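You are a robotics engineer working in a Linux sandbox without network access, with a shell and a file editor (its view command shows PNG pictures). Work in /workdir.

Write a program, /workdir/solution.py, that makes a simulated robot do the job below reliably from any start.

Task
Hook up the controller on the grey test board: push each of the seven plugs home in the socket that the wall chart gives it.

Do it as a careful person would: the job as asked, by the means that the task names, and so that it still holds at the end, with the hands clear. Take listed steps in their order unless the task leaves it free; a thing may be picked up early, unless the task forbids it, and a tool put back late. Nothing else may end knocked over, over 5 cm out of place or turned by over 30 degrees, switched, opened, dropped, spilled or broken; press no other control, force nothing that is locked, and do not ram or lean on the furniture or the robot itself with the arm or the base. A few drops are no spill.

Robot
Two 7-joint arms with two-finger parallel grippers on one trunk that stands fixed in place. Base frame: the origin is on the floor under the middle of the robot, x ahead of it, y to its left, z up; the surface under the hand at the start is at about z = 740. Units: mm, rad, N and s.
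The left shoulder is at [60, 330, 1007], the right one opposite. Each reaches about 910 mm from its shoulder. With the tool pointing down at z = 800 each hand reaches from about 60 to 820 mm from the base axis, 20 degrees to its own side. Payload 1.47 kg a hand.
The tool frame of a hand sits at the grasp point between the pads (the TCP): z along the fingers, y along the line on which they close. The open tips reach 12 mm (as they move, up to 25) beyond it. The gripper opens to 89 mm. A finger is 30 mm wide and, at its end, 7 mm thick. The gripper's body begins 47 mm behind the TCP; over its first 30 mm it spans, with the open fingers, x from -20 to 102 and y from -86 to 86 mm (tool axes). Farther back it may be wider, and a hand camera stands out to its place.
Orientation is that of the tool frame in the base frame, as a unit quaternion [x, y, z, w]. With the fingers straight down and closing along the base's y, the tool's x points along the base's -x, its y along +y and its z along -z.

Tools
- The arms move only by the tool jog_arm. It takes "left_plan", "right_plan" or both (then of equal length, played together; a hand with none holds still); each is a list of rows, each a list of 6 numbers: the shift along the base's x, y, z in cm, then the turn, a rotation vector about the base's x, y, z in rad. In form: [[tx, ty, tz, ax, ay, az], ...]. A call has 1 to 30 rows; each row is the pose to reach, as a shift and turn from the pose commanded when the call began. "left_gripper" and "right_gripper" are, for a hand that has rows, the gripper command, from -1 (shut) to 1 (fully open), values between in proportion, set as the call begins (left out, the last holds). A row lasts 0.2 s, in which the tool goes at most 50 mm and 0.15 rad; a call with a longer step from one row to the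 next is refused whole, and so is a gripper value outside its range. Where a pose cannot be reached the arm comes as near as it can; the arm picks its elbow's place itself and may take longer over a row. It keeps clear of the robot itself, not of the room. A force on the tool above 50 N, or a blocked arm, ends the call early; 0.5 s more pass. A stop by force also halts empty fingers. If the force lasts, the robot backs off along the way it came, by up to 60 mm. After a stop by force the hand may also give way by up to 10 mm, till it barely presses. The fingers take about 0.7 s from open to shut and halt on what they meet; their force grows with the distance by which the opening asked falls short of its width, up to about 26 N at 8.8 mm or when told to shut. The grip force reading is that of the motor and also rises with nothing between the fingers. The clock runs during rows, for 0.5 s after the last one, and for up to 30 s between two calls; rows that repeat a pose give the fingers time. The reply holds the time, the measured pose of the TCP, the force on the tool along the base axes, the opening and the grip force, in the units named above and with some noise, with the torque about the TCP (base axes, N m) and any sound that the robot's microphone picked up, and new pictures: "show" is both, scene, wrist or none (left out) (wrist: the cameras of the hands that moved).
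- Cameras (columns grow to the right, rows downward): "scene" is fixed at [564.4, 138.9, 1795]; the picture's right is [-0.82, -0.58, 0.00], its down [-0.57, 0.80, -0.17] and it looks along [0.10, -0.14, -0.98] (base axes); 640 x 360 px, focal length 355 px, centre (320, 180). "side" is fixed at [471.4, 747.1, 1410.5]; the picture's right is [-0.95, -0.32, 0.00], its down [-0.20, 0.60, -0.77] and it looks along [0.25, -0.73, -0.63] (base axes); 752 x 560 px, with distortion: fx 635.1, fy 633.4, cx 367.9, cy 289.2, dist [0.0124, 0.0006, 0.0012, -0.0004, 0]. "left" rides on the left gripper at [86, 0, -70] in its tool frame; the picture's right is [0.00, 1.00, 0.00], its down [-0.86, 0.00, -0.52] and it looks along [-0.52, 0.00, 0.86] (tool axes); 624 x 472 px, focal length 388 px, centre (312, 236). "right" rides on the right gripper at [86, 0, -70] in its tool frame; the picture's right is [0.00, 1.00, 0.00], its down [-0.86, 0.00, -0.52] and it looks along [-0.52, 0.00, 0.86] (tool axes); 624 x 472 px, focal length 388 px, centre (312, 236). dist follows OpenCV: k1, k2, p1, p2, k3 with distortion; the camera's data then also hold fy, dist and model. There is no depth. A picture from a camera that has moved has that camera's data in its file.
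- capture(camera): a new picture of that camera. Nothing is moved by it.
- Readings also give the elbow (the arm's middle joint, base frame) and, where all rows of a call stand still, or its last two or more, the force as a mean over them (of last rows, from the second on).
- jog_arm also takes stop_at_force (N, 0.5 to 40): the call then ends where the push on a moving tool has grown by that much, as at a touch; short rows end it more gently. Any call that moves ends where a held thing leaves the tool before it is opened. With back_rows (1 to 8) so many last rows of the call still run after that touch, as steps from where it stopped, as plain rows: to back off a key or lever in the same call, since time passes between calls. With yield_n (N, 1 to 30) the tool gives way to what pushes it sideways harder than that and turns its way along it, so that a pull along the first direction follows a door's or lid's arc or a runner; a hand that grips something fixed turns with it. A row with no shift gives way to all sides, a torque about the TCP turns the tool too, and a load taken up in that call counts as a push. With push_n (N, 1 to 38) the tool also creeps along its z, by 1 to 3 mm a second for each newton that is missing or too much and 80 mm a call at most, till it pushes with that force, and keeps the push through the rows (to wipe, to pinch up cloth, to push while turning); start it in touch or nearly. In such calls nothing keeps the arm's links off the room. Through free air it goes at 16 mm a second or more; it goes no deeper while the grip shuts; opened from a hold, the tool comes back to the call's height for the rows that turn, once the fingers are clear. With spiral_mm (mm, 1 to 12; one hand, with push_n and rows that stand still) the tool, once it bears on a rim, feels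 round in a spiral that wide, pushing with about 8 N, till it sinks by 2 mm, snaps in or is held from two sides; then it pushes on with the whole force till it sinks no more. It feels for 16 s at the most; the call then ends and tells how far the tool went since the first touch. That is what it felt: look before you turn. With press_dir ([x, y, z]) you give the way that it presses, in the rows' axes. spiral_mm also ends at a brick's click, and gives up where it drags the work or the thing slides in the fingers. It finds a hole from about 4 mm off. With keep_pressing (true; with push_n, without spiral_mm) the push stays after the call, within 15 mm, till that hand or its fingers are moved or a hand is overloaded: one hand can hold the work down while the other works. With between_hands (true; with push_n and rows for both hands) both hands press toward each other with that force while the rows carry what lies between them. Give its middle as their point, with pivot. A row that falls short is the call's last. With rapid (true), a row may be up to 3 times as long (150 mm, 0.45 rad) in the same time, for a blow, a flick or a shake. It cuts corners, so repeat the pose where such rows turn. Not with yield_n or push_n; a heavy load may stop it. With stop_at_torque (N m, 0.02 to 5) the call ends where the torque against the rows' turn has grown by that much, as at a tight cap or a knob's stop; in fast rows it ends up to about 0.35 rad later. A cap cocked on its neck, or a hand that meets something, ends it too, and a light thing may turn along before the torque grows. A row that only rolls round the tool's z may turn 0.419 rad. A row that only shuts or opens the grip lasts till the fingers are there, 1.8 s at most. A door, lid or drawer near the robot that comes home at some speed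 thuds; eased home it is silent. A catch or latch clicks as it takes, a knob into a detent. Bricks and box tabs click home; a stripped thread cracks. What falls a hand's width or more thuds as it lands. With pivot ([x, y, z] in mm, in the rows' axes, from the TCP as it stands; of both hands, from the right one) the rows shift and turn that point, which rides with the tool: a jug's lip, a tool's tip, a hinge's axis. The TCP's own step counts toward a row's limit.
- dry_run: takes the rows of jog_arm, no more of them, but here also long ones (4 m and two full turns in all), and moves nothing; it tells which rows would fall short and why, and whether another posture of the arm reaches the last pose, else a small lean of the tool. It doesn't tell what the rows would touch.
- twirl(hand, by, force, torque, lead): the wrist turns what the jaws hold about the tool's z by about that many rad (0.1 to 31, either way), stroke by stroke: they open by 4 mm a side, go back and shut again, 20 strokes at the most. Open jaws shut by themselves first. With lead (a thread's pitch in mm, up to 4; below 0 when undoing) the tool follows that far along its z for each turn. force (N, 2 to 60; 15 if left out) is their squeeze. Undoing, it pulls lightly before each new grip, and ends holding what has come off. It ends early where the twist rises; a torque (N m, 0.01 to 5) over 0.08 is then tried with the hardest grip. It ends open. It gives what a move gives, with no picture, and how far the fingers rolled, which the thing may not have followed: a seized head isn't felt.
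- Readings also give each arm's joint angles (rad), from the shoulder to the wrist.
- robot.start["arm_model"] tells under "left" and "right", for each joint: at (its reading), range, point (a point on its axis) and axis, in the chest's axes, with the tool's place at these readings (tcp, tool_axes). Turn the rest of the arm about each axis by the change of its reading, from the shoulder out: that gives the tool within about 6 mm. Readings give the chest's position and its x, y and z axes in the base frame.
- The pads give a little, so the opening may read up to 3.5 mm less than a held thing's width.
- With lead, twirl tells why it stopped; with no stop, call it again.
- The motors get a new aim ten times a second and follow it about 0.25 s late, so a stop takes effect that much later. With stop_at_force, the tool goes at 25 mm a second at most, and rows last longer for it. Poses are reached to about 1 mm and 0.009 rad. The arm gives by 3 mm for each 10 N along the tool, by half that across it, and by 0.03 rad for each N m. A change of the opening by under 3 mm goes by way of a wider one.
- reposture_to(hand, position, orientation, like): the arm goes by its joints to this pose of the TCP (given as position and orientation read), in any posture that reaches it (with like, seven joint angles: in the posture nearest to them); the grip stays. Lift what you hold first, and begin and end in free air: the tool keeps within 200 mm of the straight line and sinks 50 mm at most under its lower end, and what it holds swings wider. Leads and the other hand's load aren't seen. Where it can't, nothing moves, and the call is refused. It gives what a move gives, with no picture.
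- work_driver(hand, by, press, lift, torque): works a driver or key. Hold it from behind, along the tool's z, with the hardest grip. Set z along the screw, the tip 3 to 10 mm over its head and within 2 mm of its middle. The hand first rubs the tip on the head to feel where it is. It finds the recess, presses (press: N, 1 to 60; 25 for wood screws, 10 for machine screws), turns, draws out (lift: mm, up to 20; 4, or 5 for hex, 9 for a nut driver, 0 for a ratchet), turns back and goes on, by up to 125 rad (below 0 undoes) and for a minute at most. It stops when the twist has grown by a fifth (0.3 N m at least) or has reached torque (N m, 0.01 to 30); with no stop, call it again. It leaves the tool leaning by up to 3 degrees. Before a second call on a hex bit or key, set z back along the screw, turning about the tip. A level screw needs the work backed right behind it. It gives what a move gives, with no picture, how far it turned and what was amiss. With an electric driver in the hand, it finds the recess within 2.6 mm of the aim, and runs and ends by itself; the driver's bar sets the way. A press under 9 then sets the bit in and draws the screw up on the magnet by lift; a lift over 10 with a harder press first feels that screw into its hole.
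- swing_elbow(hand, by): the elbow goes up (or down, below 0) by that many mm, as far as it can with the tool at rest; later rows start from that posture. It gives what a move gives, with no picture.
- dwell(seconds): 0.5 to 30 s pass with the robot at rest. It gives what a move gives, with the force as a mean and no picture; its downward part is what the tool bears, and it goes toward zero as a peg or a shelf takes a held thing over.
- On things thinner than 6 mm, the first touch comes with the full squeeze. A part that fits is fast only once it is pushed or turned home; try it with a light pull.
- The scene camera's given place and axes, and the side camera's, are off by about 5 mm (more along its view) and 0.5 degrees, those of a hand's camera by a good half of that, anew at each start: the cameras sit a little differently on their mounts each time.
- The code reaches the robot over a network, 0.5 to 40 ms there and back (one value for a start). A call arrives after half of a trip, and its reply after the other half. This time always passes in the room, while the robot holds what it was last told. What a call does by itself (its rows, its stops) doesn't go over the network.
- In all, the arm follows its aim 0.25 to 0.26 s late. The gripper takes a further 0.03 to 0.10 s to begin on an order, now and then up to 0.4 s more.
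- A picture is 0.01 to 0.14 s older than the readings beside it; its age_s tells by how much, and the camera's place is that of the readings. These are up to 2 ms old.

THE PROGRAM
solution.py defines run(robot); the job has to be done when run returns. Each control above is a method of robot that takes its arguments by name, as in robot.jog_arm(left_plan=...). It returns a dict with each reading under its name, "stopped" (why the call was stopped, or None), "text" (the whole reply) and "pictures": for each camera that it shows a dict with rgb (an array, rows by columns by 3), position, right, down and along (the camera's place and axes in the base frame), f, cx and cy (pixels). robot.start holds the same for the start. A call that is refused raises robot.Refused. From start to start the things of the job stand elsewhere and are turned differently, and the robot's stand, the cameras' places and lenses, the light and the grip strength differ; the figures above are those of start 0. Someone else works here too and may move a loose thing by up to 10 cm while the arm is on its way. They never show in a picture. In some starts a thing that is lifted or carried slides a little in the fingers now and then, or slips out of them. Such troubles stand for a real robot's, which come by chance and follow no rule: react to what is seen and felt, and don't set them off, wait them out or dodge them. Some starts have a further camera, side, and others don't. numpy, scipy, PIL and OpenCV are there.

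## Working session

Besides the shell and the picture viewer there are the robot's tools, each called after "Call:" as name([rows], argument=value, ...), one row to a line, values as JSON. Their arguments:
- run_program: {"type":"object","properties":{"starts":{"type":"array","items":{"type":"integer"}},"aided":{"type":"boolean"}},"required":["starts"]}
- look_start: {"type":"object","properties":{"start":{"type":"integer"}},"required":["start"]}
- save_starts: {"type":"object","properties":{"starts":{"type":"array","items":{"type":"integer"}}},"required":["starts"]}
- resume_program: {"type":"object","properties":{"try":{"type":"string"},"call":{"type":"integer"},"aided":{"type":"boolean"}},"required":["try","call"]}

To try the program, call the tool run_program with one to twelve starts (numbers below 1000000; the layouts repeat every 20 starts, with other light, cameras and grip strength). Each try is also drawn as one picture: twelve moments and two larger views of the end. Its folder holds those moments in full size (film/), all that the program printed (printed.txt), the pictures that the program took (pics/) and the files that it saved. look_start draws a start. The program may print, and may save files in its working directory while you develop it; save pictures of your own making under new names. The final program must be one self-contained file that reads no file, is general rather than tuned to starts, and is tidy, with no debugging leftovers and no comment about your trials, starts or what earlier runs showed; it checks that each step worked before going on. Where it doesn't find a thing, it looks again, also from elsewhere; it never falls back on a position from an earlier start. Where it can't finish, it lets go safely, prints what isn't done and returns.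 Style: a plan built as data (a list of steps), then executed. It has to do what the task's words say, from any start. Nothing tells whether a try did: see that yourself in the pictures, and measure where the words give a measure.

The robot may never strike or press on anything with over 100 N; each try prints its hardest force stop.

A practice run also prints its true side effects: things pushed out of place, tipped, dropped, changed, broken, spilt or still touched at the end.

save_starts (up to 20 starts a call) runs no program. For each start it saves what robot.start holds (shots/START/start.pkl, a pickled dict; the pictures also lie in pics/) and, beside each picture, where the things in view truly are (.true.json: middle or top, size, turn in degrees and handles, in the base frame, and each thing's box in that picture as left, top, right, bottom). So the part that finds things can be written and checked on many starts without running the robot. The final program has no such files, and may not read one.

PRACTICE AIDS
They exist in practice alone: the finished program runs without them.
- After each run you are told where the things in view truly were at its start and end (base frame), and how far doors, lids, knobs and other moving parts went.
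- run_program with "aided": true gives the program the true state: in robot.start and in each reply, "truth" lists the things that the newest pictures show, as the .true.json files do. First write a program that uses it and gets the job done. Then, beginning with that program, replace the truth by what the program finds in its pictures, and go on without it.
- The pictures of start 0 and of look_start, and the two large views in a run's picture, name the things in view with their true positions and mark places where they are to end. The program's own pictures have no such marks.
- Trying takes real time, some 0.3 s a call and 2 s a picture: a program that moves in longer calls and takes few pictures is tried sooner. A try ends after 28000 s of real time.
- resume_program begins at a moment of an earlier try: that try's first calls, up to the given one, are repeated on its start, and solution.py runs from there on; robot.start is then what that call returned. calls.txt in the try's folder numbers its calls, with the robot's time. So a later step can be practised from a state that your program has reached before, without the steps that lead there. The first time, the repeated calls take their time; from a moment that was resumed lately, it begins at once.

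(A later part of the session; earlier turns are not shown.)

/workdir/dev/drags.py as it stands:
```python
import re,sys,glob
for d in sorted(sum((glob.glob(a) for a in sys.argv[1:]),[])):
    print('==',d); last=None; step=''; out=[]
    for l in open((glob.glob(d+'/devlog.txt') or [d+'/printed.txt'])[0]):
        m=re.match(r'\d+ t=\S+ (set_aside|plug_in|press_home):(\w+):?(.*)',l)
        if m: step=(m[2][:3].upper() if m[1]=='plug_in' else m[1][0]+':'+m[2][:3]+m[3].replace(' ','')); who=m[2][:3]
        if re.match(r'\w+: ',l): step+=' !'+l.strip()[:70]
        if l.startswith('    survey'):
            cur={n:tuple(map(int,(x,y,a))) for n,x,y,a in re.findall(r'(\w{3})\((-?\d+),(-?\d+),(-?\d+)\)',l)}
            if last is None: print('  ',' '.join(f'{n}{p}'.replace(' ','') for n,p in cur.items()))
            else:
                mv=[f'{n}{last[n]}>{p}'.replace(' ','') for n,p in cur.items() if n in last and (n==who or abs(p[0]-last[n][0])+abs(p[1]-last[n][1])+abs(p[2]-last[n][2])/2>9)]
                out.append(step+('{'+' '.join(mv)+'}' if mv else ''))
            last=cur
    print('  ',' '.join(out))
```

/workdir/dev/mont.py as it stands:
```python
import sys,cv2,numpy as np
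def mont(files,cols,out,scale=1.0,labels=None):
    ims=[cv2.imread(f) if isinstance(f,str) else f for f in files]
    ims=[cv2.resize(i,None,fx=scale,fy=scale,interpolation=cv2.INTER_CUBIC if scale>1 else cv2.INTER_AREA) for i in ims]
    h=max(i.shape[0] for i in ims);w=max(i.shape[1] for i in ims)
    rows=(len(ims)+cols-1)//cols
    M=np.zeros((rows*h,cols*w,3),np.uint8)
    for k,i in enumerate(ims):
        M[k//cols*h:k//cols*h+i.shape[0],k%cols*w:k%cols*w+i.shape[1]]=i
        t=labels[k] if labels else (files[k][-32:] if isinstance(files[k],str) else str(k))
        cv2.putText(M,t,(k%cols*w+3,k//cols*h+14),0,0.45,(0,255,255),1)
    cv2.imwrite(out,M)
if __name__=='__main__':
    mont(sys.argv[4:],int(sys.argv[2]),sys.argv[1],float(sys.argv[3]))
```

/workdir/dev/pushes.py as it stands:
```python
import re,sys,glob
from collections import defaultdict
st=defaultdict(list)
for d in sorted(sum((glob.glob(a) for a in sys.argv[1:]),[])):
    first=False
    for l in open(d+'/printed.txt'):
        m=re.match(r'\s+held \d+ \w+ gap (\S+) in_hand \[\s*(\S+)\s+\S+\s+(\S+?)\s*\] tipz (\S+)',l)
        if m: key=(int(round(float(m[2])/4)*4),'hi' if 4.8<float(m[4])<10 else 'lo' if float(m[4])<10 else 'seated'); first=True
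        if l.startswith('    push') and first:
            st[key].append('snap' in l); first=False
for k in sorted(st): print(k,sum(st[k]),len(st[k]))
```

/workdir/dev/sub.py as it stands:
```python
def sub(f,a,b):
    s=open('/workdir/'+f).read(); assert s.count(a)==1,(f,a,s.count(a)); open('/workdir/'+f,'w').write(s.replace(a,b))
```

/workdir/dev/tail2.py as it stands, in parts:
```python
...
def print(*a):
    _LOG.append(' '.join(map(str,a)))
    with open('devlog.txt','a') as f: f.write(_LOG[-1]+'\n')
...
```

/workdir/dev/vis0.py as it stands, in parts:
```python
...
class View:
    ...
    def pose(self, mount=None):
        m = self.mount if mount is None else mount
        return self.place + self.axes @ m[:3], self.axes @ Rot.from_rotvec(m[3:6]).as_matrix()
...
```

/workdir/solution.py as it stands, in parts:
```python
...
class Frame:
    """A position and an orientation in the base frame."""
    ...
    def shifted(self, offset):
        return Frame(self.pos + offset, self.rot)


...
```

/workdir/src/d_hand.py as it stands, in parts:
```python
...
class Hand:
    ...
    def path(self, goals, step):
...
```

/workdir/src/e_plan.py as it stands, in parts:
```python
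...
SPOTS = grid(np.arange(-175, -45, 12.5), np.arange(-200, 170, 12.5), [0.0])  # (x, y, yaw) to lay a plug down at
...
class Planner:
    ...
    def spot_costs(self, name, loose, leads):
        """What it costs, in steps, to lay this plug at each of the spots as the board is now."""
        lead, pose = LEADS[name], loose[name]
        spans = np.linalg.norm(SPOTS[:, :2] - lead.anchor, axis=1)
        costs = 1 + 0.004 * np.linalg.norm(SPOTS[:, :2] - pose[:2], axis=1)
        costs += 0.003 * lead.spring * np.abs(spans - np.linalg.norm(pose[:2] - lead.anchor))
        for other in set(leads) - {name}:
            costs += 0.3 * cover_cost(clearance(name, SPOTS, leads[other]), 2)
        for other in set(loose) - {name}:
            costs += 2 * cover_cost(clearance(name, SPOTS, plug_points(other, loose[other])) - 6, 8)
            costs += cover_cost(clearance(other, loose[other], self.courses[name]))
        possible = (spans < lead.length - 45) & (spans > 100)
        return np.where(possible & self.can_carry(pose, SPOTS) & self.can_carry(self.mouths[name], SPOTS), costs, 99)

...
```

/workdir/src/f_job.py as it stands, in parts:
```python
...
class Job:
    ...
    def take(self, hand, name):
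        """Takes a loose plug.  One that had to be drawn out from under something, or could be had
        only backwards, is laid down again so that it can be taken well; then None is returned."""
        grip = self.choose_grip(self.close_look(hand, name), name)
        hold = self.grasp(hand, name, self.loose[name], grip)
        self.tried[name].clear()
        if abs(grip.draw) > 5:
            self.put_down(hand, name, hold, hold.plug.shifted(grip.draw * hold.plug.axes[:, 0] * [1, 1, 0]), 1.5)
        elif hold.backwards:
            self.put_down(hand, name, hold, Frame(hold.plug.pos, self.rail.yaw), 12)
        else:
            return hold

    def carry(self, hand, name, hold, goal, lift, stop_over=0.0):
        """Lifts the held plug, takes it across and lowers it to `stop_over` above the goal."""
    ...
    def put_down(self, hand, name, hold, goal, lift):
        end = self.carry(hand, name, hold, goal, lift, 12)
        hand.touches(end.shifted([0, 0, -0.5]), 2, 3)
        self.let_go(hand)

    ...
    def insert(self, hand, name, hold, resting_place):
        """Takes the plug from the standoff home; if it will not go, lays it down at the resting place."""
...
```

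Call:
run_program(starts=[121,126,130,131,135,136,120,123,124,127,128,132], aided=true)

```text
start 121: the program ran to its end; ended at 403 s after 240 calls; force stops 0; side effects: none; picture: runs/013_start121/film.png
truly, at the start (base frame, mm): red lead middle [627.0, 236.0, 749.0]; red lead plug middle [613.0, 215.0, 751.0], turned -79.0 degrees; yellow lead middle [562.0, 210.0, 751.0]; yellow lead plug middle [630.0, 143.0, 751.0], turned -92.0 degrees; green lead middle [521.0, 184.0, 750.0]; green lead plug middle [614.0, 80.0, 750.0], turned -101.0 degrees; purple lead middle [509.0, -96.0, 750.0]; purple lead plug middle [598.0, 31.0, 750.0], turned -78.0 degrees; blue lead middle [539.0, -128.0, 747.0]; blue lead plug middle [582.0, -16.0, 750.0], turned -79.0 degrees; orange lead middle [586.0, -139.0, 752.0]; orange lead plug middle [616.0, -54.0, 750.0], turned -100.0 degrees; black lead middle [664.0, -161.0, 751.0]; black lead plug middle [660.0, -129.0, 750.0], turned -86.0 degrees; yellow nut driver middle [558.0, 463.0, 809.0], turned -90.0 degrees; lithium cell middle [533.0, -377.0, 775.0], turned -90.0 degrees
truly, at the end (base frame, mm): red lead middle [652.0, 191.0, 755.0]; red lead plug middle [689.0, 132.0, 765.0], turned -90.0 degrees; yellow lead middle [598.0, 169.0, 755.0]; yellow lead plug middle [689.0, 86.0, 765.0], turned -90.0 degrees; green lead middle [553.0, 212.0, 755.0]; green lead plug middle [689.0, 178.0, 765.0], turned -90.0 degrees; purple lead middle [556.0, -98.0, 755.0]; purple lead plug middle [689.0, -6.0, 765.0], turned -90.0 degrees; blue lead middle [579.0, -145.0, 751.0]; blue lead plug middle [689.0, -98.0, 765.0], turned -90.0 degrees; orange lead middle [636.0, -86.0, 761.0]; orange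 lead plug middle [689.0, 40.0, 765.0], turned -90.0 degrees; black lead middle [674.0, -110.0, 754.0]; black lead plug middle [689.0, -52.0, 765.0], turned -90.0 degrees; yellow nut driver middle [558.0, 463.0, 809.0], turned -90.0 degrees; lithium cell middle [533.0, -377.0, 775.0], turned -90.0 degrees
All seven plugs are home.

start 126: the program ran to its end; ended at 365 s after 217 calls; force stops 0; side effects: none; picture: runs/013_start126/film.png
truly, at the start (base frame, mm): red lead middle [622.0, 117.0, 749.0]; red lead plug middle [579.0, 74.0, 751.0], turned -89.0 degrees; yellow lead middle [553.0, 105.0, 751.0]; yellow lead plug middle [604.0, 27.0, 751.0], turned -91.0 degrees; green lead middle [488.0, 93.0, 749.0]; green lead plug middle [553.0, -12.0, 750.0], turned -99.0 degrees; purple lead middle [526.0, -186.0, 750.0]; purple lead plug middle [618.0, -59.0, 750.0], turned -89.0 degrees; blue lead middle [552.0, -222.0, 747.0]; blue lead plug middle [613.0, -109.0, 750.0], turned -79.0 degrees; orange lead middle [587.0, -258.0, 752.0]; orange lead plug middle [632.0, -199.0, 750.0], turned -102.0 degrees; black lead middle [655.0, -264.0, 751.0]; black lead plug middle [626.0, -244.0, 750.0], turned -86.0 degrees; lithium cell middle [533.0, -477.0, 775.0], turned -90.0 degrees; yellow nut driver middle [558.0, 363.0, 809.0], turned -90.0 degrees
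truly, at the end (base frame, mm): red lead middle [653.0, 102.0, 754.0]; red lead plug middle [689.0, 32.0, 765.0], turned -90.0 degrees; yellow lead middle [598.0, 68.0, 755.0]; yellow lead plug middle [689.0, -14.0, 765.0], turned -90.0 degrees; green lead middle [554.0, 112.0, 755.0]; green lead plug middle [689.0, 78.0, 765.0], turned -90.0 degrees; purple lead middle [555.0, -199.0, 754.0]; purple lead plug middle [689.0, -106.0, 765.0], turned -90.0 degrees; blue lead middle [578.0, -248.0, 751.0]; blue lead plug middle [689.0, -198.0, 765.0], turned -90.0 degrees; orange lead middle [633.0, -185.0, 760.0]; orange lead plug middle [689.0, -60.0, 765.0], turned -90.0 degrees; black lead middle [675.0, -208.0, 756.0]; black lead plug middle [689.0, -152.0, 765.0], turned -90.0 degrees; yellow nut driver middle [558.0, 363.0, 809.0], turned -90.0 degrees; lithium cell middle [533.0, -477.0, 775.0], turned -90.0 degrees
All seven plugs are home.

start 130: the program ran to its end; ended at 372 s after 227 calls; force stops 0; side effects: none; picture: runs/013_start130/film.png
truly, at the start (base frame, mm): red lead middle [626.0, 169.0, 749.0]; red lead plug middle [604.0, 124.0, 751.0], turned -91.0 degrees; yellow lead middle [549.0, 158.0, 751.0]; yellow lead plug middle [596.0, 76.0, 751.0], turned -98.0 degrees; green lead middle [512.0, 135.0, 750.0]; green lead plug middle [597.0, 31.0, 750.0], turned -96.0 degrees; purple lead middle [517.0, -145.0, 750.0]; purple lead plug middle [615.0, -26.0, 750.0], turned -82.0 degrees; blue lead middle [553.0, -171.0, 747.0]; blue lead plug middle [613.0, -60.0, 750.0], turned -88.0 degrees; orange lead middle [586.0, -209.0, 752.0]; orange lead plug middle [630.0, -148.0, 750.0], turned -98.0 degrees;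 black lead middle [649.0, -206.0, 752.0]; black lead plug middle [599.0, -195.0, 752.0], turned -89.0 degrees; yellow nut driver middle [558.0, 413.0, 809.0], turned -90.0 degrees; lithium cell middle [533.0, -427.0, 775.0], turned -90.0 degrees
truly, at the end (base frame, mm): red lead middle [652.0, 144.0, 754.0]; red lead plug middle [689.0, 82.0, 765.0], turned -89.0 degrees; yellow lead middle [598.0, 118.0, 755.0]; yellow lead plug middle [689.0, 36.0, 765.0], turned -90.0 degrees; green lead middle [553.0, 163.0, 755.0]; green lead plug middle [689.0, 128.0, 765.0], turned -90.0 degrees; purple lead middle [555.0, -149.0, 754.0]; purple lead plug middle [689.0, -56.0, 765.0], turned -90.0 degrees; blue lead middle [578.0, -202.0, 751.0]; blue lead plug middle [689.0, -148.0, 765.0], turned -90.0 degrees; orange lead middle [637.0, -134.0, 758.0]; orange lead plug middle [689.0, -10.0, 765.0], turned -90.0 degrees; black lead middle [676.0, -169.0, 756.0]; black lead plug middle [689.0, -102.0, 765.0], turned -90.0 degrees; yellow nut driver middle [558.0, 413.0, 809.0], turned -90.0 degrees; lithium cell middle [533.0, -427.0, 775.0], turned -90.0 degrees
All seven plugs are home.

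start 131: the program ran to its end; ended at 363 s after 222 calls; force stops 0; side effects: none; picture: runs/013_start131/film.png
truly, at the start (base frame, mm): red lead middle [623.0, 219.0, 749.0]; red lead plug middle [588.0, 186.0, 751.0], turned -78.0 degrees; yellow lead middle [549.0, 209.0, 751.0]; yellow lead plug middle [596.0, 133.0, 751.0], turned -93.0 degrees; green lead middle [515.0, 186.0, 750.0]; green lead plug middle [605.0, 85.0, 750.0], turned -97.0 degrees; purple lead middle [507.0, -95.0, 750.0]; purple lead plug middle [593.0, 32.0, 750.0], turned -81.0 degrees; blue lead middle [542.0, -134.0, 747.0]; blue lead plug middle [595.0, -31.0, 750.0], turned -90.0 degrees; orange lead middle [572.0, -165.0, 752.0]; orange lead plug middle [583.0, -96.0, 750.0], turned -96.0 degrees; black lead middle [664.0, -169.0, 751.0]; black lead plug middle [659.0, -150.0, 750.0], turned -83.0 degrees; lithium cell middle [533.0, -377.0, 775.0], turned -90.0 degrees; lithium cell middle [599.0, -377.0, 775.0], turned -90.0 degrees
truly, at the end (base frame, mm): red lead middle [653.0, 198.0, 753.0]; red lead plug middle [689.0, 132.0, 765.0], turned -90.0 degrees; yellow lead middle [598.0, 168.0, 755.0]; yellow lead plug middle [689.0, 86.0, 765.0], turned -90.0 degrees; green lead middle [553.0, 212.0, 754.0]; green lead plug middle [689.0, 178.0, 765.0], turned -90.0 degrees; purple lead middle [555.0, -98.0, 755.0]; purple lead plug middle [689.0, -6.0, 765.0], turned -90.0 degrees; blue lead middle [578.0, -150.0, 751.0]; blue lead plug middle [689.0, -98.0, 765.0], turned -90.0 degrees; orange lead middle [637.0, -84.0, 761.0]; orange lead plug middle [689.0, 40.0, 765.0], turned -90.0 degrees; black lead middle [675.0, -105.0, 754.0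]; black lead plug middle [689.0, -51.0, 765.0], turned -90.0 degrees; yellow nut driver middle [558.0, 463.0, 809.0], turned -90.0 degrees; lithium cell middle [533.0, -377.0, 775.0], turned -90.0 degrees
All seven plugs are home.

start 135: the program ran to its end; ended at 317 s after 193 calls; force stops 0; side effects: none; picture: runs/013_start135/film.png
truly, at the start (base frame, mm): red lead middle [622.0, 273.0, 749.0]; red lead plug middle [582.0, 237.0, 751.0], turned -88.0 degrees; yellow lead middle [561.0, 247.0, 751.0]; yellow lead plug middle [623.0, 170.0, 751.0], turned -87.0 degrees; green lead middle [482.0, 247.0, 749.0]; green lead plug middle [545.0, 153.0, 750.0], turned -90.0 degrees; purple lead middle [518.0, -46.0, 750.0]; purple lead plug middle [621.0, 66.0, 750.0], turned -85.0 degrees; blue lead middle [533.0, -83.0, 747.0]; blue lead plug middle [563.0, 31.0, 750.0], turned -86.0 degrees; orange lead middle [571.0, -101.0, 752.0]; orange lead plug middle [573.0, -24.0, 750.0], turned -101.0 degrees; black lead middle [645.0, -104.0, 752.0]; black lead plug middle [587.0, -74.0, 750.0], turned -86.0 degrees; lithium cell middle [533.0, -327.0, 775.0], turned -90.0 degrees; lithium cell middle [599.0, -327.0, 775.0], turned -90.0 degrees
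truly, at the end (base frame, mm): red lead middle [653.0, 249.0, 754.0]; red lead plug middle [689.0, 182.0, 765.0], turned -90.0 degrees; yellow lead middle [598.0, 219.0, 755.0]; yellow lead plug middle [689.0, 136.0, 765.0], turned -90.0 degrees; green lead middle [553.0, 262.0, 755.0]; green lead plug middle [689.0, 228.0, 765.0], turned -90.0 degrees; purple lead middle [555.0, -47.0, 755.0]; purple lead plug middle [689.0, 44.0, 765.0], turned -90.0 degrees; blue lead middle [578.0, -101.0, 751.0]; blue lead plug middle [689.0, -48.0, 765.0], turned -90.0 degrees; orange lead middle [634.0, -37.0, 760.0]; orange lead plug middle [689.0, 90.0, 765.0], turned -90.0 degrees; black lead middle [675.0, -78.0, 755.0]; black lead plug middle [689.0, -2.0, 765.0], turned -90.0 degrees; lithium cell middle [533.0, -327.0, 775.0], turned -90.0 degrees; lithium cell middle [533.0, -391.0, 775.0], turned -90.0 degrees
All seven plugs are home.

start 136: the program ran to its end; ended at 357 s after 214 calls; force stops 0; side effects: none; picture: runs/013_start136/film.png
truly, at the start (base frame, mm): red lead middle [622.0, 269.0, 749.0]; red lead plug middle [584.0, 229.0, 751.0], turned -87.0 degrees; yellow lead middle [551.0, 260.0, 751.0]; yellow lead plug middle [602.0, 183.0, 751.0], turned -96.0 degrees; green lead middle [515.0, 237.0, 750.0]; green lead plug middle [608.0, 139.0, 750.0], turned -97.0 degrees; purple lead middle [525.0, -41.0, 750.0]; purple lead plug middle [626.0, 77.0, 750.0], turned -90.0 degrees; blue lead middle [533.0, -82.0, 748.0]; blue lead plug middle [565.0, 27.0, 750.0], turned -81.0 degrees; orange lead middle [589.0, -86.0, 752.0]; orange lead plug middle [623.0, 3.0, 750.0], turned -96.0 degrees; black lead middle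 [647.0, -106.0, 752.0]; black lead plug middle [600.0, -86.0, 750.0], turned -87.0 degrees; yellow nut driver middle [558.0, 513.0, 809.0], turned -90.0 degrees; lithium cell middle [533.0, -327.0, 775.0], turned -90.0 degrees
truly, at the end (base frame, mm): red lead middle [653.0, 249.0, 754.0]; red lead plug middle [689.0, 182.0, 765.0], turned -90.0 degrees; yellow lead middle [598.0, 218.0, 755.0]; yellow lead plug middle [689.0, 136.0, 765.0], turned -90.0 degrees; green lead middle [553.0, 262.0, 755.0]; green lead plug middle [689.0, 228.0, 765.0], turned -90.0 degrees; purple lead middle [555.0, -49.0, 754.0]; purple lead plug middle [689.0, 44.0, 765.0], turned -90.0 degrees; blue lead middle [578.0, -95.0, 751.0]; blue lead plug middle [689.0, -48.0, 765.0], turned -90.0 degrees; orange lead middle [636.0, -36.0, 758.0]; orange lead plug middle [689.0, 90.0, 765.0], turned -90.0 degrees; black lead middle [675.0, -70.0, 757.0]; black lead plug middle [689.0, -2.0, 765.0], turned -90.0 degrees; lithium cell middle [533.0, -327.0, 775.0], turned -90.0 degrees; lithium cell middle [533.0, -391.0, 775.0], turned -90.0 degrees
All seven plugs are home.

start 120: the program ran to its end; ended at 352 s after 210 calls; force stops 0; side effects: none; picture: runs/013_start120/film.png
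truly, at the start (base frame, mm): red lead middle [625.0, 239.0, 749.0]; red lead plug middle [601.0, 217.0, 751.0], turned -88.0 degrees; yellow lead middle [562.0, 212.0, 751.0]; yellow lead plug middle [625.0, 130.0, 751.0], turned -101.0 degrees; green lead middle [486.0, 192.0, 749.0]; green lead plug middle [546.0, 85.0, 750.0], turned -97.0 degrees; purple lead middle [497.0, -91.0, 750.0]; purple lead plug middle [558.0, 43.0, 750.0], turned -88.0 degrees; blue lead middle [566.0, -103.0, 749.0]; blue lead plug middle [630.0, 13.0, 750.0], turned -90.0 degrees; orange lead middle [587.0, -155.0, 752.0]; orange lead plug middle [631.0, -86.0, 750.0], turned -90.0 degrees; black lead middle [662.0, -166.0, 751.0]; black lead plug middle [652.0, -148.0, 750.0], turned -91.0 degrees; lithium cell middle [533.0, -377.0, 775.0], turned -90.0 degrees; lithium cell middle [599.0, -377.0, 775.0], turned -90.0 degrees
truly, at the end (base frame, mm): red lead middle [653.0, 192.0, 755.0]; red lead plug middle [689.0, 132.0, 765.0], turned -90.0 degrees; yellow lead middle [598.0, 171.0, 755.0]; yellow lead plug middle [689.0, 86.0, 765.0], turned -90.0 degrees; green lead middle [553.0, 213.0, 755.0]; green lead plug middle [689.0, 178.0, 765.0], turned -90.0 degrees; purple lead middle [555.0, -99.0, 753.0]; purple lead plug middle [689.0, -6.0, 765.0], turned -90.0 degrees; blue lead middle [578.0, -147.0, 751.0]; blue lead plug middle [689.0, -98.0, 765.0], turned -90.0 degrees; orange lead middle [637.0, -85.0, 757.0]; orange lead plug middle [689.0, 40.0, 765.0], turned -90.0 degrees; black lead middle [675.0, -107.0, 756.0]; black lead plug middle [689.0, -51.0, 765.0], turned -90.0 degrees; yellow nut driver middle [558.0, 463.0, 809.0], turned -90.0 degrees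; lithium cell middle [533.0, -377.0, 775.0], turned -90.0 degrees
All seven plugs are home.

start 123: the program ran to its end; ended at 304 s after 182 calls; force stops 0; side effects: none; picture: runs/013_start123/film.png
truly, at the start (base frame, mm): red lead middle [632.0, 334.0, 749.0]; red lead plug middle [633.0, 306.0, 751.0], turned -84.0 degrees; yellow lead middle [564.0, 305.0, 751.0]; yellow lead plug middle [632.0, 226.0, 751.0], turned -99.0 degrees; green lead middle [501.0, 288.0, 750.0]; green lead plug middle [579.0, 188.0, 750.0], turned -94.0 degrees; purple lead middle [508.0, 7.0, 750.0]; purple lead plug middle [591.0, 137.0, 750.0], turned -83.0 degrees; blue lead middle [545.0, -16.0, 747.0]; blue lead plug middle [589.0, 98.0, 750.0], turned -91.0 degrees; orange lead middle [573.0, -54.0, 753.0]; orange lead plug middle [580.0, 21.0, 750.0], turned -98.0 degrees; black lead middle [659.0, -62.0, 751.0]; black lead plug middle [642.0, -37.0, 750.0], turned -86.0 degrees; drive sprocket middle [358.0, 673.0, 745.0], turned -90.0 degrees; red shaft cap middle [358.0, 618.0, 746.0], turned -90.0 degrees
truly, at the end (base frame, mm): red lead middle [652.0, 290.0, 752.0]; red lead plug middle [689.0, 232.0, 764.0], turned -90.0 degrees; yellow lead middle [598.0, 269.0, 755.0]; yellow lead plug middle [689.0, 186.0, 765.0], turned -90.0 degrees; green lead middle [554.0, 312.0, 755.0]; green lead plug middle [689.0, 278.0, 765.0], turned -90.0 degrees; purple lead middle [555.0, 1.0, 755.0]; purple lead plug middle [689.0, 94.0, 765.0], turned -90.0 degrees; blue lead middle [578.0, -49.0, 751.0]; blue lead plug middle [689.0, 2.0, 765.0], turned -90.0 degrees; orange lead middle [638.0, 16.0, 761.0]; orange lead plug middle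 [689.0, 140.0, 764.0], turned -90.0 degrees; black lead middle [675.0, -9.0, 754.0]; black lead plug middle [689.0, 48.0, 765.0], turned -90.0 degrees; lithium cell middle [533.0, -341.0, 775.0], turned -90.0 degrees; lithium cell middle [533.0, -277.0, 775.0], turned -90.0 degrees
All seven plugs are home.

start 124: the program ran to its end; ended at 316 s after 198 calls; force stops 0; side effects: none; picture: runs/013_start124/film.png
truly, at the start (base frame, mm): red lead middle [626.0, 218.0, 749.0]; red lead plug middle [605.0, 177.0, 751.0], turned -83.0 degrees; yellow lead middle [543.0, 212.0, 751.0]; yellow lead plug middle [579.0, 136.0, 751.0], turned -91.0 degrees; green lead middle [488.0, 194.0, 749.0]; green lead plug middle [555.0, 97.0, 750.0], turned -93.0 degrees; purple lead middle [517.0, -93.0, 750.0]; purple lead plug middle [609.0, 37.0, 750.0], turned -76.0 degrees; blue lead middle [555.0, -124.0, 747.0]; blue lead plug middle [626.0, -29.0, 750.0], turned -88.0 degrees; orange lead middle [571.0, -152.0, 753.0]; orange lead plug middle [569.0, -64.0, 750.0], turned -91.0 degrees; black lead middle [654.0, -139.0, 751.0]; black lead plug middle [627.0, -97.0, 750.0], turned -93.0 degrees; lithium cell middle [533.0, -377.0, 775.0], turned -90.0 degrees; lithium cell middle [599.0, -377.0, 775.0], turned -90.0 degrees
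truly, at the end (base frame, mm): red lead middle [652.0, 195.0, 754.0]; red lead plug middle [689.0, 132.0, 765.0], turned -90.0 degrees; yellow lead middle [598.0, 168.0, 755.0]; yellow lead plug middle [689.0, 86.0, 765.0], turned -90.0 degrees; green lead middle [554.0, 212.0, 755.0]; green lead plug middle [689.0, 178.0, 765.0], turned -90.0 degrees; purple lead middle [556.0, -98.0, 755.0]; purple lead plug middle [689.0, -6.0, 765.0], turned -90.0 degrees; blue lead middle [579.0, -144.0, 751.0]; blue lead plug middle [689.0, -98.0, 765.0], turned -90.0 degrees; orange lead middle [637.0, -86.0, 760.0]; orange lead plug middle [689.0, 40.0, 765.0], turned -90.0 degrees; black lead middle [673.0, -116.0, 754.0]; black lead plug middle [689.0, -52.0, 765.0], turned -90.0 degrees; yellow nut driver middle [558.0, 463.0, 809.0], turned -90.0 degrees; lithium cell middle [533.0, -377.0, 775.0], turned -90.0 degrees
All seven plugs are home.

start 127: the program ran to its end; ended at 304 s after 186 calls; force stops 0; side effects: none; picture: runs/013_start127/film.png
truly, at the start (base frame, mm): red lead middle [627.0, 232.0, 749.0]; red lead plug middle [613.0, 200.0, 751.0], turned -84.0 degrees; yellow lead middle [539.0, 209.0, 751.0]; yellow lead plug middle [565.0, 124.0, 751.0], turned -96.0 degrees; green lead middle [500.0, 187.0, 750.0]; green lead plug middle [573.0, 80.0, 750.0], turned -99.0 degrees; purple lead middle [498.0, -97.0, 750.0]; purple lead plug middle [574.0, 24.0, 750.0], turned -88.0 degrees; blue lead middle [531.0, -129.0, 747.0]; blue lead plug middle [558.0, -19.0, 750.0], turned -85.0 degrees; orange lead middle [587.0, -143.0, 752.0]; orange lead plug middle [624.0, -65.0, 750.0], turned -98.0 degrees; black lead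 middle [652.0, -147.0, 751.0]; black lead plug middle [619.0, -109.0, 750.0], turned -86.0 degrees; lithium cell middle [599.0, -377.0, 775.0], turned -90.0 degrees; lithium cell middle [533.0, -377.0, 775.0], turned -90.0 degrees
truly, at the end (base frame, mm): red lead middle [652.0, 193.0, 754.0]; red lead plug middle [689.0, 132.0, 765.0], turned -90.0 degrees; yellow lead middle [598.0, 168.0, 756.0]; yellow lead plug middle [689.0, 86.0, 765.0], turned -90.0 degrees; green lead middle [553.0, 212.0, 755.0]; green lead plug middle [689.0, 178.0, 765.0], turned -90.0 degrees; purple lead middle [556.0, -98.0, 755.0]; purple lead plug middle [689.0, -6.0, 765.0], turned -90.0 degrees; blue lead middle [578.0, -148.0, 751.0]; blue lead plug middle [689.0, -98.0, 765.0], turned -90.0 degrees; orange lead middle [636.0, -85.0, 761.0]; orange lead plug middle [689.0, 40.0, 765.0], turned -90.0 degrees; black lead middle [673.0, -115.0, 754.0]; black lead plug middle [689.0, -52.0, 765.0], turned -90.0 degrees; yellow nut driver middle [558.0, 463.0, 809.0], turned -90.0 degrees; lithium cell middle [533.0, -377.0, 775.0], turned -90.0 degrees
All seven plugs are home.

start 128: the program ran to its end; ended at 412 s after 246 calls; force stops 0; side effects: none; picture: runs/013_start128/film.png
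truly, at the start (base frame, mm): red lead middle [627.0, 238.0, 749.0]; red lead plug middle [611.0, 212.0, 751.0], turned -92.0 degrees; yellow lead middle [564.0, 217.0, 751.0]; yellow lead plug middle [636.0, 153.0, 751.0], turned -93.0 degrees; green lead middle [504.0, 194.0, 750.0]; green lead plug middle [592.0, 97.0, 750.0], turned -101.0 degrees; purple lead middle [516.0, -99.0, 750.0]; purple lead plug middle [617.0, 22.0, 750.0], turned -76.0 degrees; blue lead middle [556.0, -128.0, 747.0]; blue lead plug middle [630.0, -28.0, 750.0], turned -79.0 degrees; orange lead middle [573.0, -155.0, 753.0]; orange lead plug middle [581.0, -70.0, 750.0], turned -92.0 degrees; black lead middle [658.0, -141.0, 751.0]; black lead plug middle [642.0, -98.0, 750.0], turned -89.0 degrees; lithium cell middle [533.0, -377.0, 775.0], turned -90.0 degrees; lithium cell middle [599.0, -377.0, 775.0], turned -90.0 degrees
truly, at the end (base frame, mm): red lead middle [653.0, 189.0, 754.0]; red lead plug middle [689.0, 132.0, 765.0], turned -90.0 degrees; yellow lead middle [598.0, 169.0, 755.0]; yellow lead plug middle [689.0, 86.0, 765.0], turned -90.0 degrees; green lead middle [554.0, 211.0, 755.0]; green lead plug middle [689.0, 178.0, 765.0], turned -90.0 degrees; purple lead middle [556.0, -97.0, 755.0]; purple lead plug middle [689.0, -6.0, 765.0], turned -90.0 degrees; blue lead middle [579.0, -144.0, 751.0]; blue lead plug middle [689.0, -98.0, 765.0], turned -90.0 degrees; orange lead middle [637.0, -86.0, 761.0]; orange lead plug middle [689.0, 40.0, 765.0], turned -90.0 degrees; black lead middle [674.0, -112.0, 754.0]; black lead plug middle [689.0, -52.0, 765.0], turned -90.0 degrees; yellow nut driver middle [558.0, 463.0, 809.0], turned -90.0 degrees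; lithium cell middle [533.0, -377.0, 775.0], turned -90.0 degrees
All seven plugs are home.

start 132: the program ran to its end; ended at 319 s after 193 calls; force stops 0; side effects: none; picture: runs/013_start132/film.png
truly, at the start (base frame, mm): red lead middle [631.0, 274.0, 749.0]; red lead plug middle [627.0, 236.0, 751.0], turned -81.0 degrees; yellow lead middle [538.0, 278.0, 751.0]; yellow lead plug middle [566.0, 205.0, 751.0], turned -96.0 degrees; green lead middle [486.0, 249.0, 749.0]; green lead plug middle [556.0, 157.0, 750.0], turned -93.0 degrees; purple lead middle [500.0, -45.0, 750.0]; purple lead plug middle [575.0, 83.0, 750.0], turned -83.0 degrees; blue lead middle [531.0, -80.0, 747.0]; blue lead plug middle [561.0, 24.0, 750.0], turned -91.0 degrees; orange lead middle [573.0, -107.0, 752.0]; orange lead plug middle [585.0, -25.0, 750.0], turned -89.0 degrees; black lead middle [653.0, -99.0, 751.0]; black lead plug middle [620.0, -62.0, 750.0], turned -84.0 degrees; yellow nut driver middle [558.0, 513.0, 809.0], turned -90.0 degrees; lithium cell middle [533.0, -327.0, 775.0], turned -90.0 degrees
truly, at the end (base frame, mm): red lead middle [652.0, 243.0, 753.0]; red lead plug middle [689.0, 182.0, 765.0], turned -90.0 degrees; yellow lead middle [598.0, 218.0, 755.0]; yellow lead plug middle [689.0, 136.0, 765.0], turned -90.0 degrees; green lead middle [554.0, 261.0, 755.0]; green lead plug middle [689.0, 228.0, 765.0], turned -90.0 degrees; purple lead middle [555.0, -49.0, 755.0]; purple lead plug middle [689.0, 44.0, 765.0], turned -90.0 degrees; blue lead middle [578.0, -97.0, 751.0]; blue lead plug middle [689.0, -48.0, 765.0], turned -90.0 degrees; orange lead middle [636.0, -35.0, 761.0]; orange lead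 plug middle [689.0, 90.0, 765.0], turned -90.0 degrees; black lead middle [674.0, -64.0, 754.0]; black lead plug middle [689.0, -2.0, 765.0], turned -90.0 degrees; lithium cell middle [533.0, -327.0, 775.0], turned -90.0 degrees; lithium cell middle [533.0, -391.0, 775.0], turned -90.0 degrees
All seven plugs are home.
```

```bash
cd /workdir && python3 dev/drags.py 'runs/013*' | grep -v '^   bla(' ; sed -i "s#open(d+'/printed.txt')#open((glob.glob(d+'/devlog.txt') or [d+'/printed.txt'])[0])#" dev/pushes.py; grep -h -E "heard|STOP|push [0-9]+ False|seat .*(-1[1-9]|None)" runs/013*/devlog.txt | head -30; grep -h "grip " runs/013*/devlog.txt | sed 's/.*Grip/Grip/; s/ \[.*//' | sort | uniq -c
```

```text
== runs/013_start120
   s:yel[-138,112,0]{yel(-74,90,-11)>(-125,96,-27)} RED YEL GRE s:blu[-125,-50,0]{blu(-68,-29,0)>(-125,-51,0)} s:ora[-125,-162,0]{blu(-125,-51,0)>(-134,-62,10) ora(-67,-128,-1)>(-120,-159,1)} BLA ORA BLU PUR PUR
== runs/013_start121
   s:gre[-150,50,0]{gre(-83,39,-10)>(-149,50,-4)} s:yel[-138,125,0]{yel(-67,102,-2)>(-119,103,-22)} RED YEL{yel(-119,103,-22)>(-138,97,-31)} YEL GRE s:pur[-125,-12,0]{pur(-101,-10,12)>(-124,-13,5)} s:ora[-125,-125,0]{ora(-82,-95,-10)>(-125,-125,0)} BLA ORA BLU PUR PUR
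== runs/013_start123
   s:gre[-150,50,0]{gre(-120,48,-4)>(-149,49,-1)} s:yel[-138,100,0]{yel(-66,86,-9)>(-129,94,-28)} RED YEL GRE BLA ORA BLU PUR PUR
== runs/013_start124
   RED YEL GRE s:pur[-125,0,0]{pur(-90,-4,13)>(-125,-1,11)} s:blu[-125,-62,0]{blu(-73,-69,1)>(-124,-62,9)} BLA ORA BLU PUR PUR
== runs/013_start126
   s:yel[-175,100,0]{yel(-95,86,-2)>(-166,93,-30)} RED YEL GRE s:pur[-125,0,0]{pur(-81,1,1)>(-126,1,0)} s:blu[-125,-50,0]{blu(-85,-49,10)>(-123,-50,10)} s:ora[-125,-162,0]{blu(-123,-50,10)>(-124,-52,27) ora(-67,-139,-12)>(-123,-159,-2)} BLA ORA BLU PUR PUR
== runs/013_start127
   RED YEL GRE s:ora[-125,-100,0]{ora(-76,-105,-7)>(-123,-99,11)} BLA ORA BLU PUR PUR
== runs/013_start128
   s:gre[-150,50,0]{gre(-107,57,-11)>(-148,50,-14)} s:yel[-150,150,0]{yel(-62,113,-3)>(-99,104,-20)} s:yel[-150,125,0]{yel(-99,104,-20)>(-124,107,-28)} RED YEL{yel(-124,107,-28)>(-132,102,-33)} YEL GRE s:pur[-125,-12,0]{pur(-82,-18,14)>(-125,-11,14)} s:blu[-125,-62,0]{blu(-69,-68,8)>(-123,-58,20)} BLA ORA BLU PUR PUR
== runs/013_start130
   s:gre[-162,50,0]{gre(-101,41,-4)>(-162,50,-2)} s:yel[-150,100,0]{yel(-103,86,-8)>(-143,96,-21)} RED YEL GRE s:pur[-125,0,0]{pur(-82,-17,8)>(-123,-1,12)} s:blu[-125,-75,0]{blu(-85,-50,2)>(-123,-76,-2)} s:ora[-125,-138,0]{ora(-69,-138,-8)>(-118,-134,11)} BLA ORA BLU PUR PUR
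== runs/013_start131
   s:gre[-150,50,0]{gre(-93,46,-5)>(-151,52,-2)} s:yel[-162,112,0]{yel(-102,93,-2)>(-155,106,-21)} RED YEL GRE s:blu[-125,-75,0]{blu(-103,-72,-1)>(-124,-76,0)} s:ora[-125,-138,0]{ora(-115,-136,-6)>(-123,-137,-2)} BLA ORA BLU PUR PUR
== runs/013_start132
   s:gre[-162,62,0]{gre(-143,67,-3)>(-161,63,-3)} RED YEL GRE s:ora[-125,-112,0]{ora(-113,-115,2)>(-125,-113,1)} BLA ORA BLU PUR PUR
== runs/013_start135
   s:yel[-175,112,0]{yel(-75,81,3)>(-159,92,-28)} RED YEL GRE s:pur[-125,-12,0]{pur(-78,-26,5)>(-125,-12,7)} BLA ORA BLU PUR PUR
== runs/013_start136
   s:gre[-150,50,0]{gre(-90,49,-5)>(-149,49,-6)} s:yel[-175,112,0]{yel(-97,93,-6)>(-160,98,-31)} RED YEL GRE s:pur[-125,0,0]{pur(-73,-13,1)>(-126,0,1)} s:ora[-125,-112,0]{ora(-76,-88,-6)>(-125,-111,-2)} BLA ORA BLU PUR PUR
    push 80 False [ 8.9 -0.7 -1.6]   | [ 1.9  0.  -1.1]  nostop
    push 206 False [ 5.5 -1.4  0.9]   | [-2.1 -1.8  0.8]  nostop
    push 187 False [ 7.9 -0.3  0.9]   | [-2.9  0.6  0.5]  nostop
    push 125 False [ 7.4 -1.  -1.8]   | [-0.3 -0.8 -2. ]  nostop
    push 159 False [ 4.8  1.7 -1.5]   | [-3.3  2.3 -0.7]  nostop
      2 Grip(entry=-11, along=-11, height=2.8, draw=np.int64(-35))
    116 Grip(entry=-11, along=-11, height=2.8, draw=np.int64(0))
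      3 Grip(entry=-11, along=-11, height=6.5, draw=np.int64(0))
      1 Grip(entry=-15, along=-15, height=2.8, draw=np.int64(0))
      2 Grip(entry=-8, along=-8, height=2.8, draw=np.int64(0))
```

```bash
cd /workdir && python3 dev/mont.py /tmp/m.png 2 1.4 $(ls runs/013_start128/c008*) $(ls runs/013_start123/c008*) && grep -E "grip|survey" runs/013_start128/devlog.txt | head -12 | cut -c1-140
cat > dev/moved.py <<'E'
import re,sys,glob
for d in sorted(sum((glob.glob(a) for a in sys.argv[1:]),[])):
    cur={}
    for l in open((glob.glob(d+'/devlog.txt') or [d+'/printed.txt'])[0]):
        m=re.match(r'\d+ t=\S+ (set_aside|plug_in|press_home):(\w+)',l)
        if m: who=m[2][:3]
        if l.startswith('    survey'): cur={n:tuple(map(int,(x,y,a))) for n,x,y,a in re.findall(r'(\w{3})\((-?\d+),(-?\d+),(-?\d+)\)',l)}
        if l.startswith('    grip'):
            p=list(map(float,l[l.rindex('[')+1:l.rindex(']')].split()))
            if who in cur and abs(p[0]-cur[who][0])+abs(p[1]-cur[who][1])>6: print(d,who,cur[who],p)
E
python3 dev/moved.py 'runs/01[23]*'
```

```text
39 t=56.7 survey:None
    survey 41 home [] unl {} bla(-56,-139,0) blu(-68,-69,10) gre(-107,57,-11) ora(-118,-110,-1) pur(-82,-19,14) red(-88,171,-2) yel(-62,112,
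    grip 43 Grip(entry=-11, along=-11, height=2.8, draw=np.int64(0)) [-106.06   57.47  -11.16]
    survey 53 home [] unl {} bla(-56,-139,1) blu(-68,-69,9) gre(-148,50,-14) ora(-117,-110,-3) pur(-82,-19,14) red(-87,171,-2) yel(-62,113,-
    grip 59 Grip(entry=-11, along=-11, height=2.8, draw=np.int64(0)) [-63.2  113.46  -2.34]
    survey 69 home [] unl {} bla(-56,-138,-1) blu(-69,-68,9) gre(-149,51,-22) ora(-118,-110,-3) pur(-82,-18,14) red(-88,172,-2) yel(-99,104,
    grip 71 Grip(entry=-11, along=-11, height=2.8, draw=np.int64(0)) [-99.33 103.56 -18.87]
    survey 81 home [] unl {} bla(-57,-138,1) blu(-69,-68,10) gre(-149,51,-21) ora(-118,-110,-2) pur(-82,-18,14) red(-88,172,-1) yel(-124,107
    grip 83 Grip(entry=-11, along=-11, height=2.8, draw=np.int64(0)) [-88.52 171.84  -1.57]
    survey 96 home ['red'] unl {} bla(-56,-138,-1) blu(-69,-68,11) gre(-149,51,-22) ora(-118,-110,-2) pur(-82,-18,14) yel(-124,107,-28)
    grip 98 Grip(entry=-11, along=-11, height=2.8, draw=np.int64(-35)) [-124.    106.78  -27.23]
    survey 108 home ['red'] unl {} bla(-56,-138,1) blu(-69,-68,11) gre(-149,51,-20) ora(-118,-110,-2) pur(-82,-18,14) yel(-132,102,-33)
```

View /tmp/m.png

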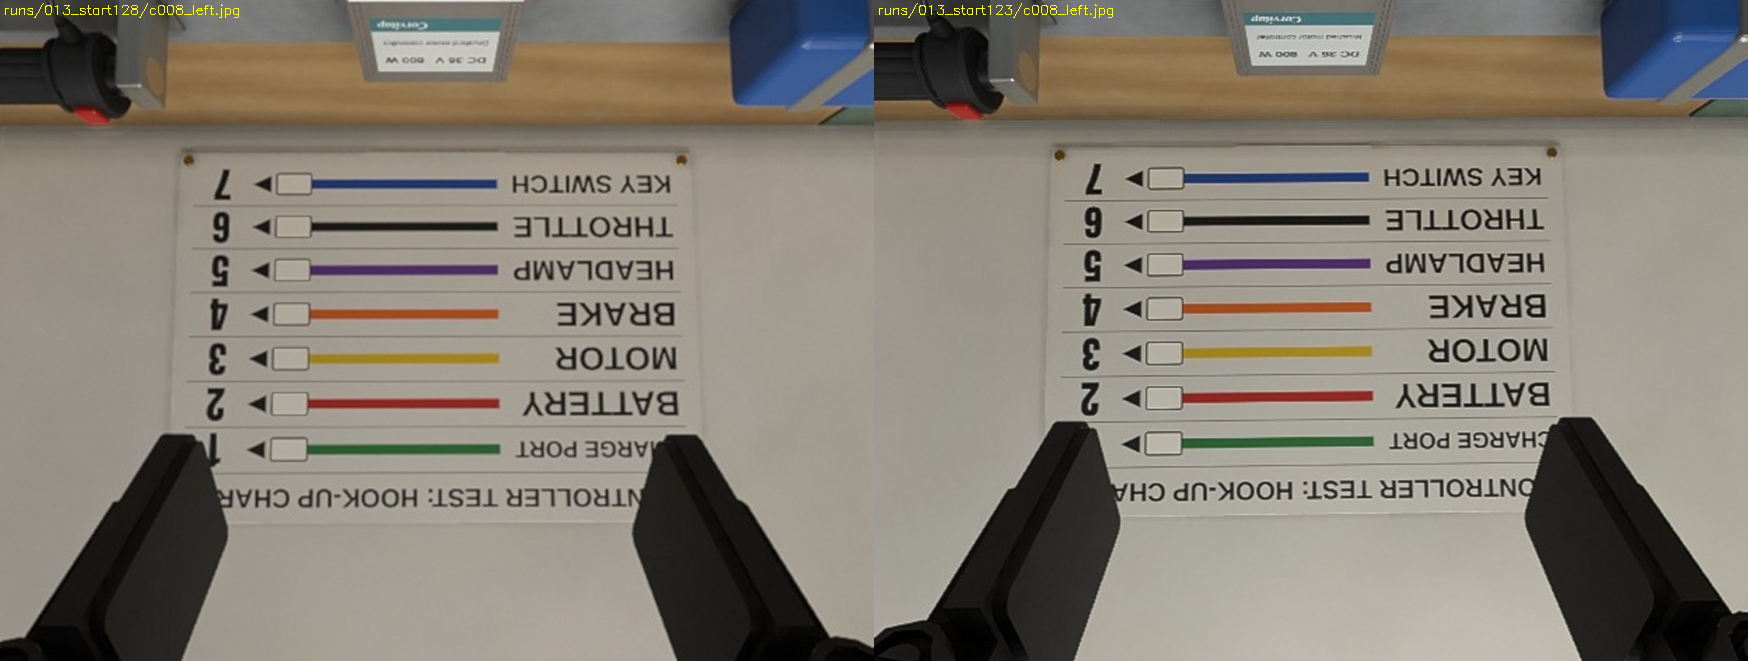

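```bash
cd /workdir && python3 - <<'E'
import sys; sys.path.insert(0,'dev')
from sub import sub
sub('src/e_plan.py','''        costs += 0.003 * lead.spring * np.abs(spans - np.linalg.norm(pose[:2] - lead.anchor))
''','''        stretched = np.abs(spans - np.linalg.norm(pose[:2] - lead.anchor))
        narrowed = np.maximum(np.sign(lead.anchor[1]) * (SPOTS[:, 1] - pose[1]), 0)
        costs += lead.spring * (0.0015 * stretched + 0.009 * narrowed)
''')
E
python3 dev/t_plan.py
```

```text
0 10 yel(-73,90>-125,100) RED YEL[24] GRE blu(-68,-27>-125,-38) ora(-67,-126>-125,-125) BLA ORA BLU PUR 2.8
1 11 gre(-84,40>-150,50) yel(-68,103>-138,100) RED YEL GRE pur(-100,-9>-125,0) ora(-82,-94>-125,-100) BLA ORA BLU[21] PUR 2.4
2 10 gre(-96,65>-150,50) yel(-92,125>-138,125) RED YEL GRE blu(-74,-26>-125,-62) BLA ORA BLU PUR 2.2
3 9 gre(-119,48>-150,50) yel(-66,86>-138,100) RED YEL GRE BLA ORA[22] BLU[17] PUR[20] 2.0
4 9 RED YEL[20] GRE[20] pur(-89,-3>-125,0) blu(-72,-69>-125,-62) BLA ORA BLU PUR 1.4
5 9 RED YEL GRE pur(-79,-19>-125,0) ora(-102,-101>-125,-100) BLA ORA BLU PUR 1.4
6 11 yel(-94,87>-175,100) RED YEL GRE[25] pur(-80,1>-125,0) blu(-85,-49>-125,-50) ora(-66,-139>-125,-138) BLA ORA BLU PUR 1.9
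7 8 RED YEL GRE[21] ora(-74,-105>-125,-100) BLA ORA BLU PUR 1.3
8 11 gre(-106,57>-150,50) yel(-62,113>-138,112) RED YEL GRE pur(-81,-18>-125,-12) blu(-68,-68>-125,-62) BLA ORA[20] BLU PUR 2.3
9 9 yel(-107,104>-138,100) RED YEL GRE blu(-94,-56>-125,-75) BLA ORA[19] BLU PUR 1.8
10 12 gre(-101,41>-162,50) yel(-102,86>-150,100) RED YEL GRE pur(-83,-16>-125,0) blu(-85,-50>-125,-62) ora(-68,-138>-125,-138) BLA ORA BLU PUR 2.5
11 10 gre(-93,45>-150,50) yel(-102,93>-162,100) RED YEL GRE blu(-103,-72>-125,-62) BLA ORA[17] BLU PUR[18] 2.7
12 9 gre(-142,67>-162,62) RED YEL GRE ora(-113,-115>-125,-112) BLA ORA BLU PUR 2.7
13 10 gre(-103,62>-150,50) yel(-59,111>-138,112) RED YEL GRE pur(-96,-19>-125,-12) BLA ORA[19] BLU PUR 2.3
14 9 yel(-74,109>-125,88) RED YEL GRE ora(-102,-90>-125,-100) BLA ORA BLU[22] PUR[24] 2.0
15 9 yel(-75,80>-175,112) RED YEL GRE[23] pur(-77,-24>-125,-12) BLA ORA BLU PUR 1.9
16 11 gre(-90,49>-150,50) yel(-96,93>-175,100) RED YEL GRE pur(-72,-13>-125,0) ora(-75,-87>-125,-112) BLA ORA BLU PUR 2.5
17 10 gre(-106,71>-162,62) RED YEL[23] GRE blu(-99,-22>-125,-38) ora(-55,-107>-125,-100) BLA ORA BLU PUR 2.4
18 10 yel(-108,92>-125,88) RED YEL GRE pur(-74,-4>-125,0) blu(-93,-56>-125,-50) BLA ORA BLU PUR 2.0
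19 11 yel(-98,106>-138,112) RED YEL GRE pur(-92,-13>-125,-12) blu(-96,-65>-125,-62) ora(-59,-99>-125,-112) BLA ORA BLU PUR 2.1
```

```bash
cd /workdir && python3 - <<'E'
import sys; sys.path.insert(0,'dev')
from sub import sub
sub('src/f_job.py','''        """Takes a loose plug.  One that had to be drawn out from under something, or could be had
        only backwards, is laid down again so that it can be taken well; then None is returned."""
''','''        """Takes a loose plug and draws it out from under what lies on it.  One that could be had only
        backwards or by a long slide is laid down again, to be taken well; then None is returned."""
''')
sub('src/f_job.py','''        if abs(grip.draw) > 5:
            self.put_down(hand, name, hold, hold.plug.shifted(grip.draw * hold.plug.axes[:, 0] * [1, 1, 0]), 1.5)
        elif hold.backwards:
            self.put_down(hand, name, hold, Frame(hold.plug.pos, self.rail.yaw), 12)
        else:
            return hold
''','''        if grip.draw:
            hold = hold._replace(plug=hold.plug.shifted(grip.draw * hold.plug.axes[:, 0] * [1, 1, 0]))
            self.carry(hand, name, hold, hold.plug, 1.5, 1.5)
        if hold.backwards:
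            self.put_down(hand, name, hold, Frame(hold.plug.pos, self.rail.yaw), 12)
        elif abs(grip.entry - grip.along) > 16:
            self.put_down(hand, name, hold, hold.plug, 0)
        else:
            return hold
''')
E
cat src/*.py dev/tail2.py > solution.py; python3 -m py_compile solution.py && echo ok
```

```text
ok
```

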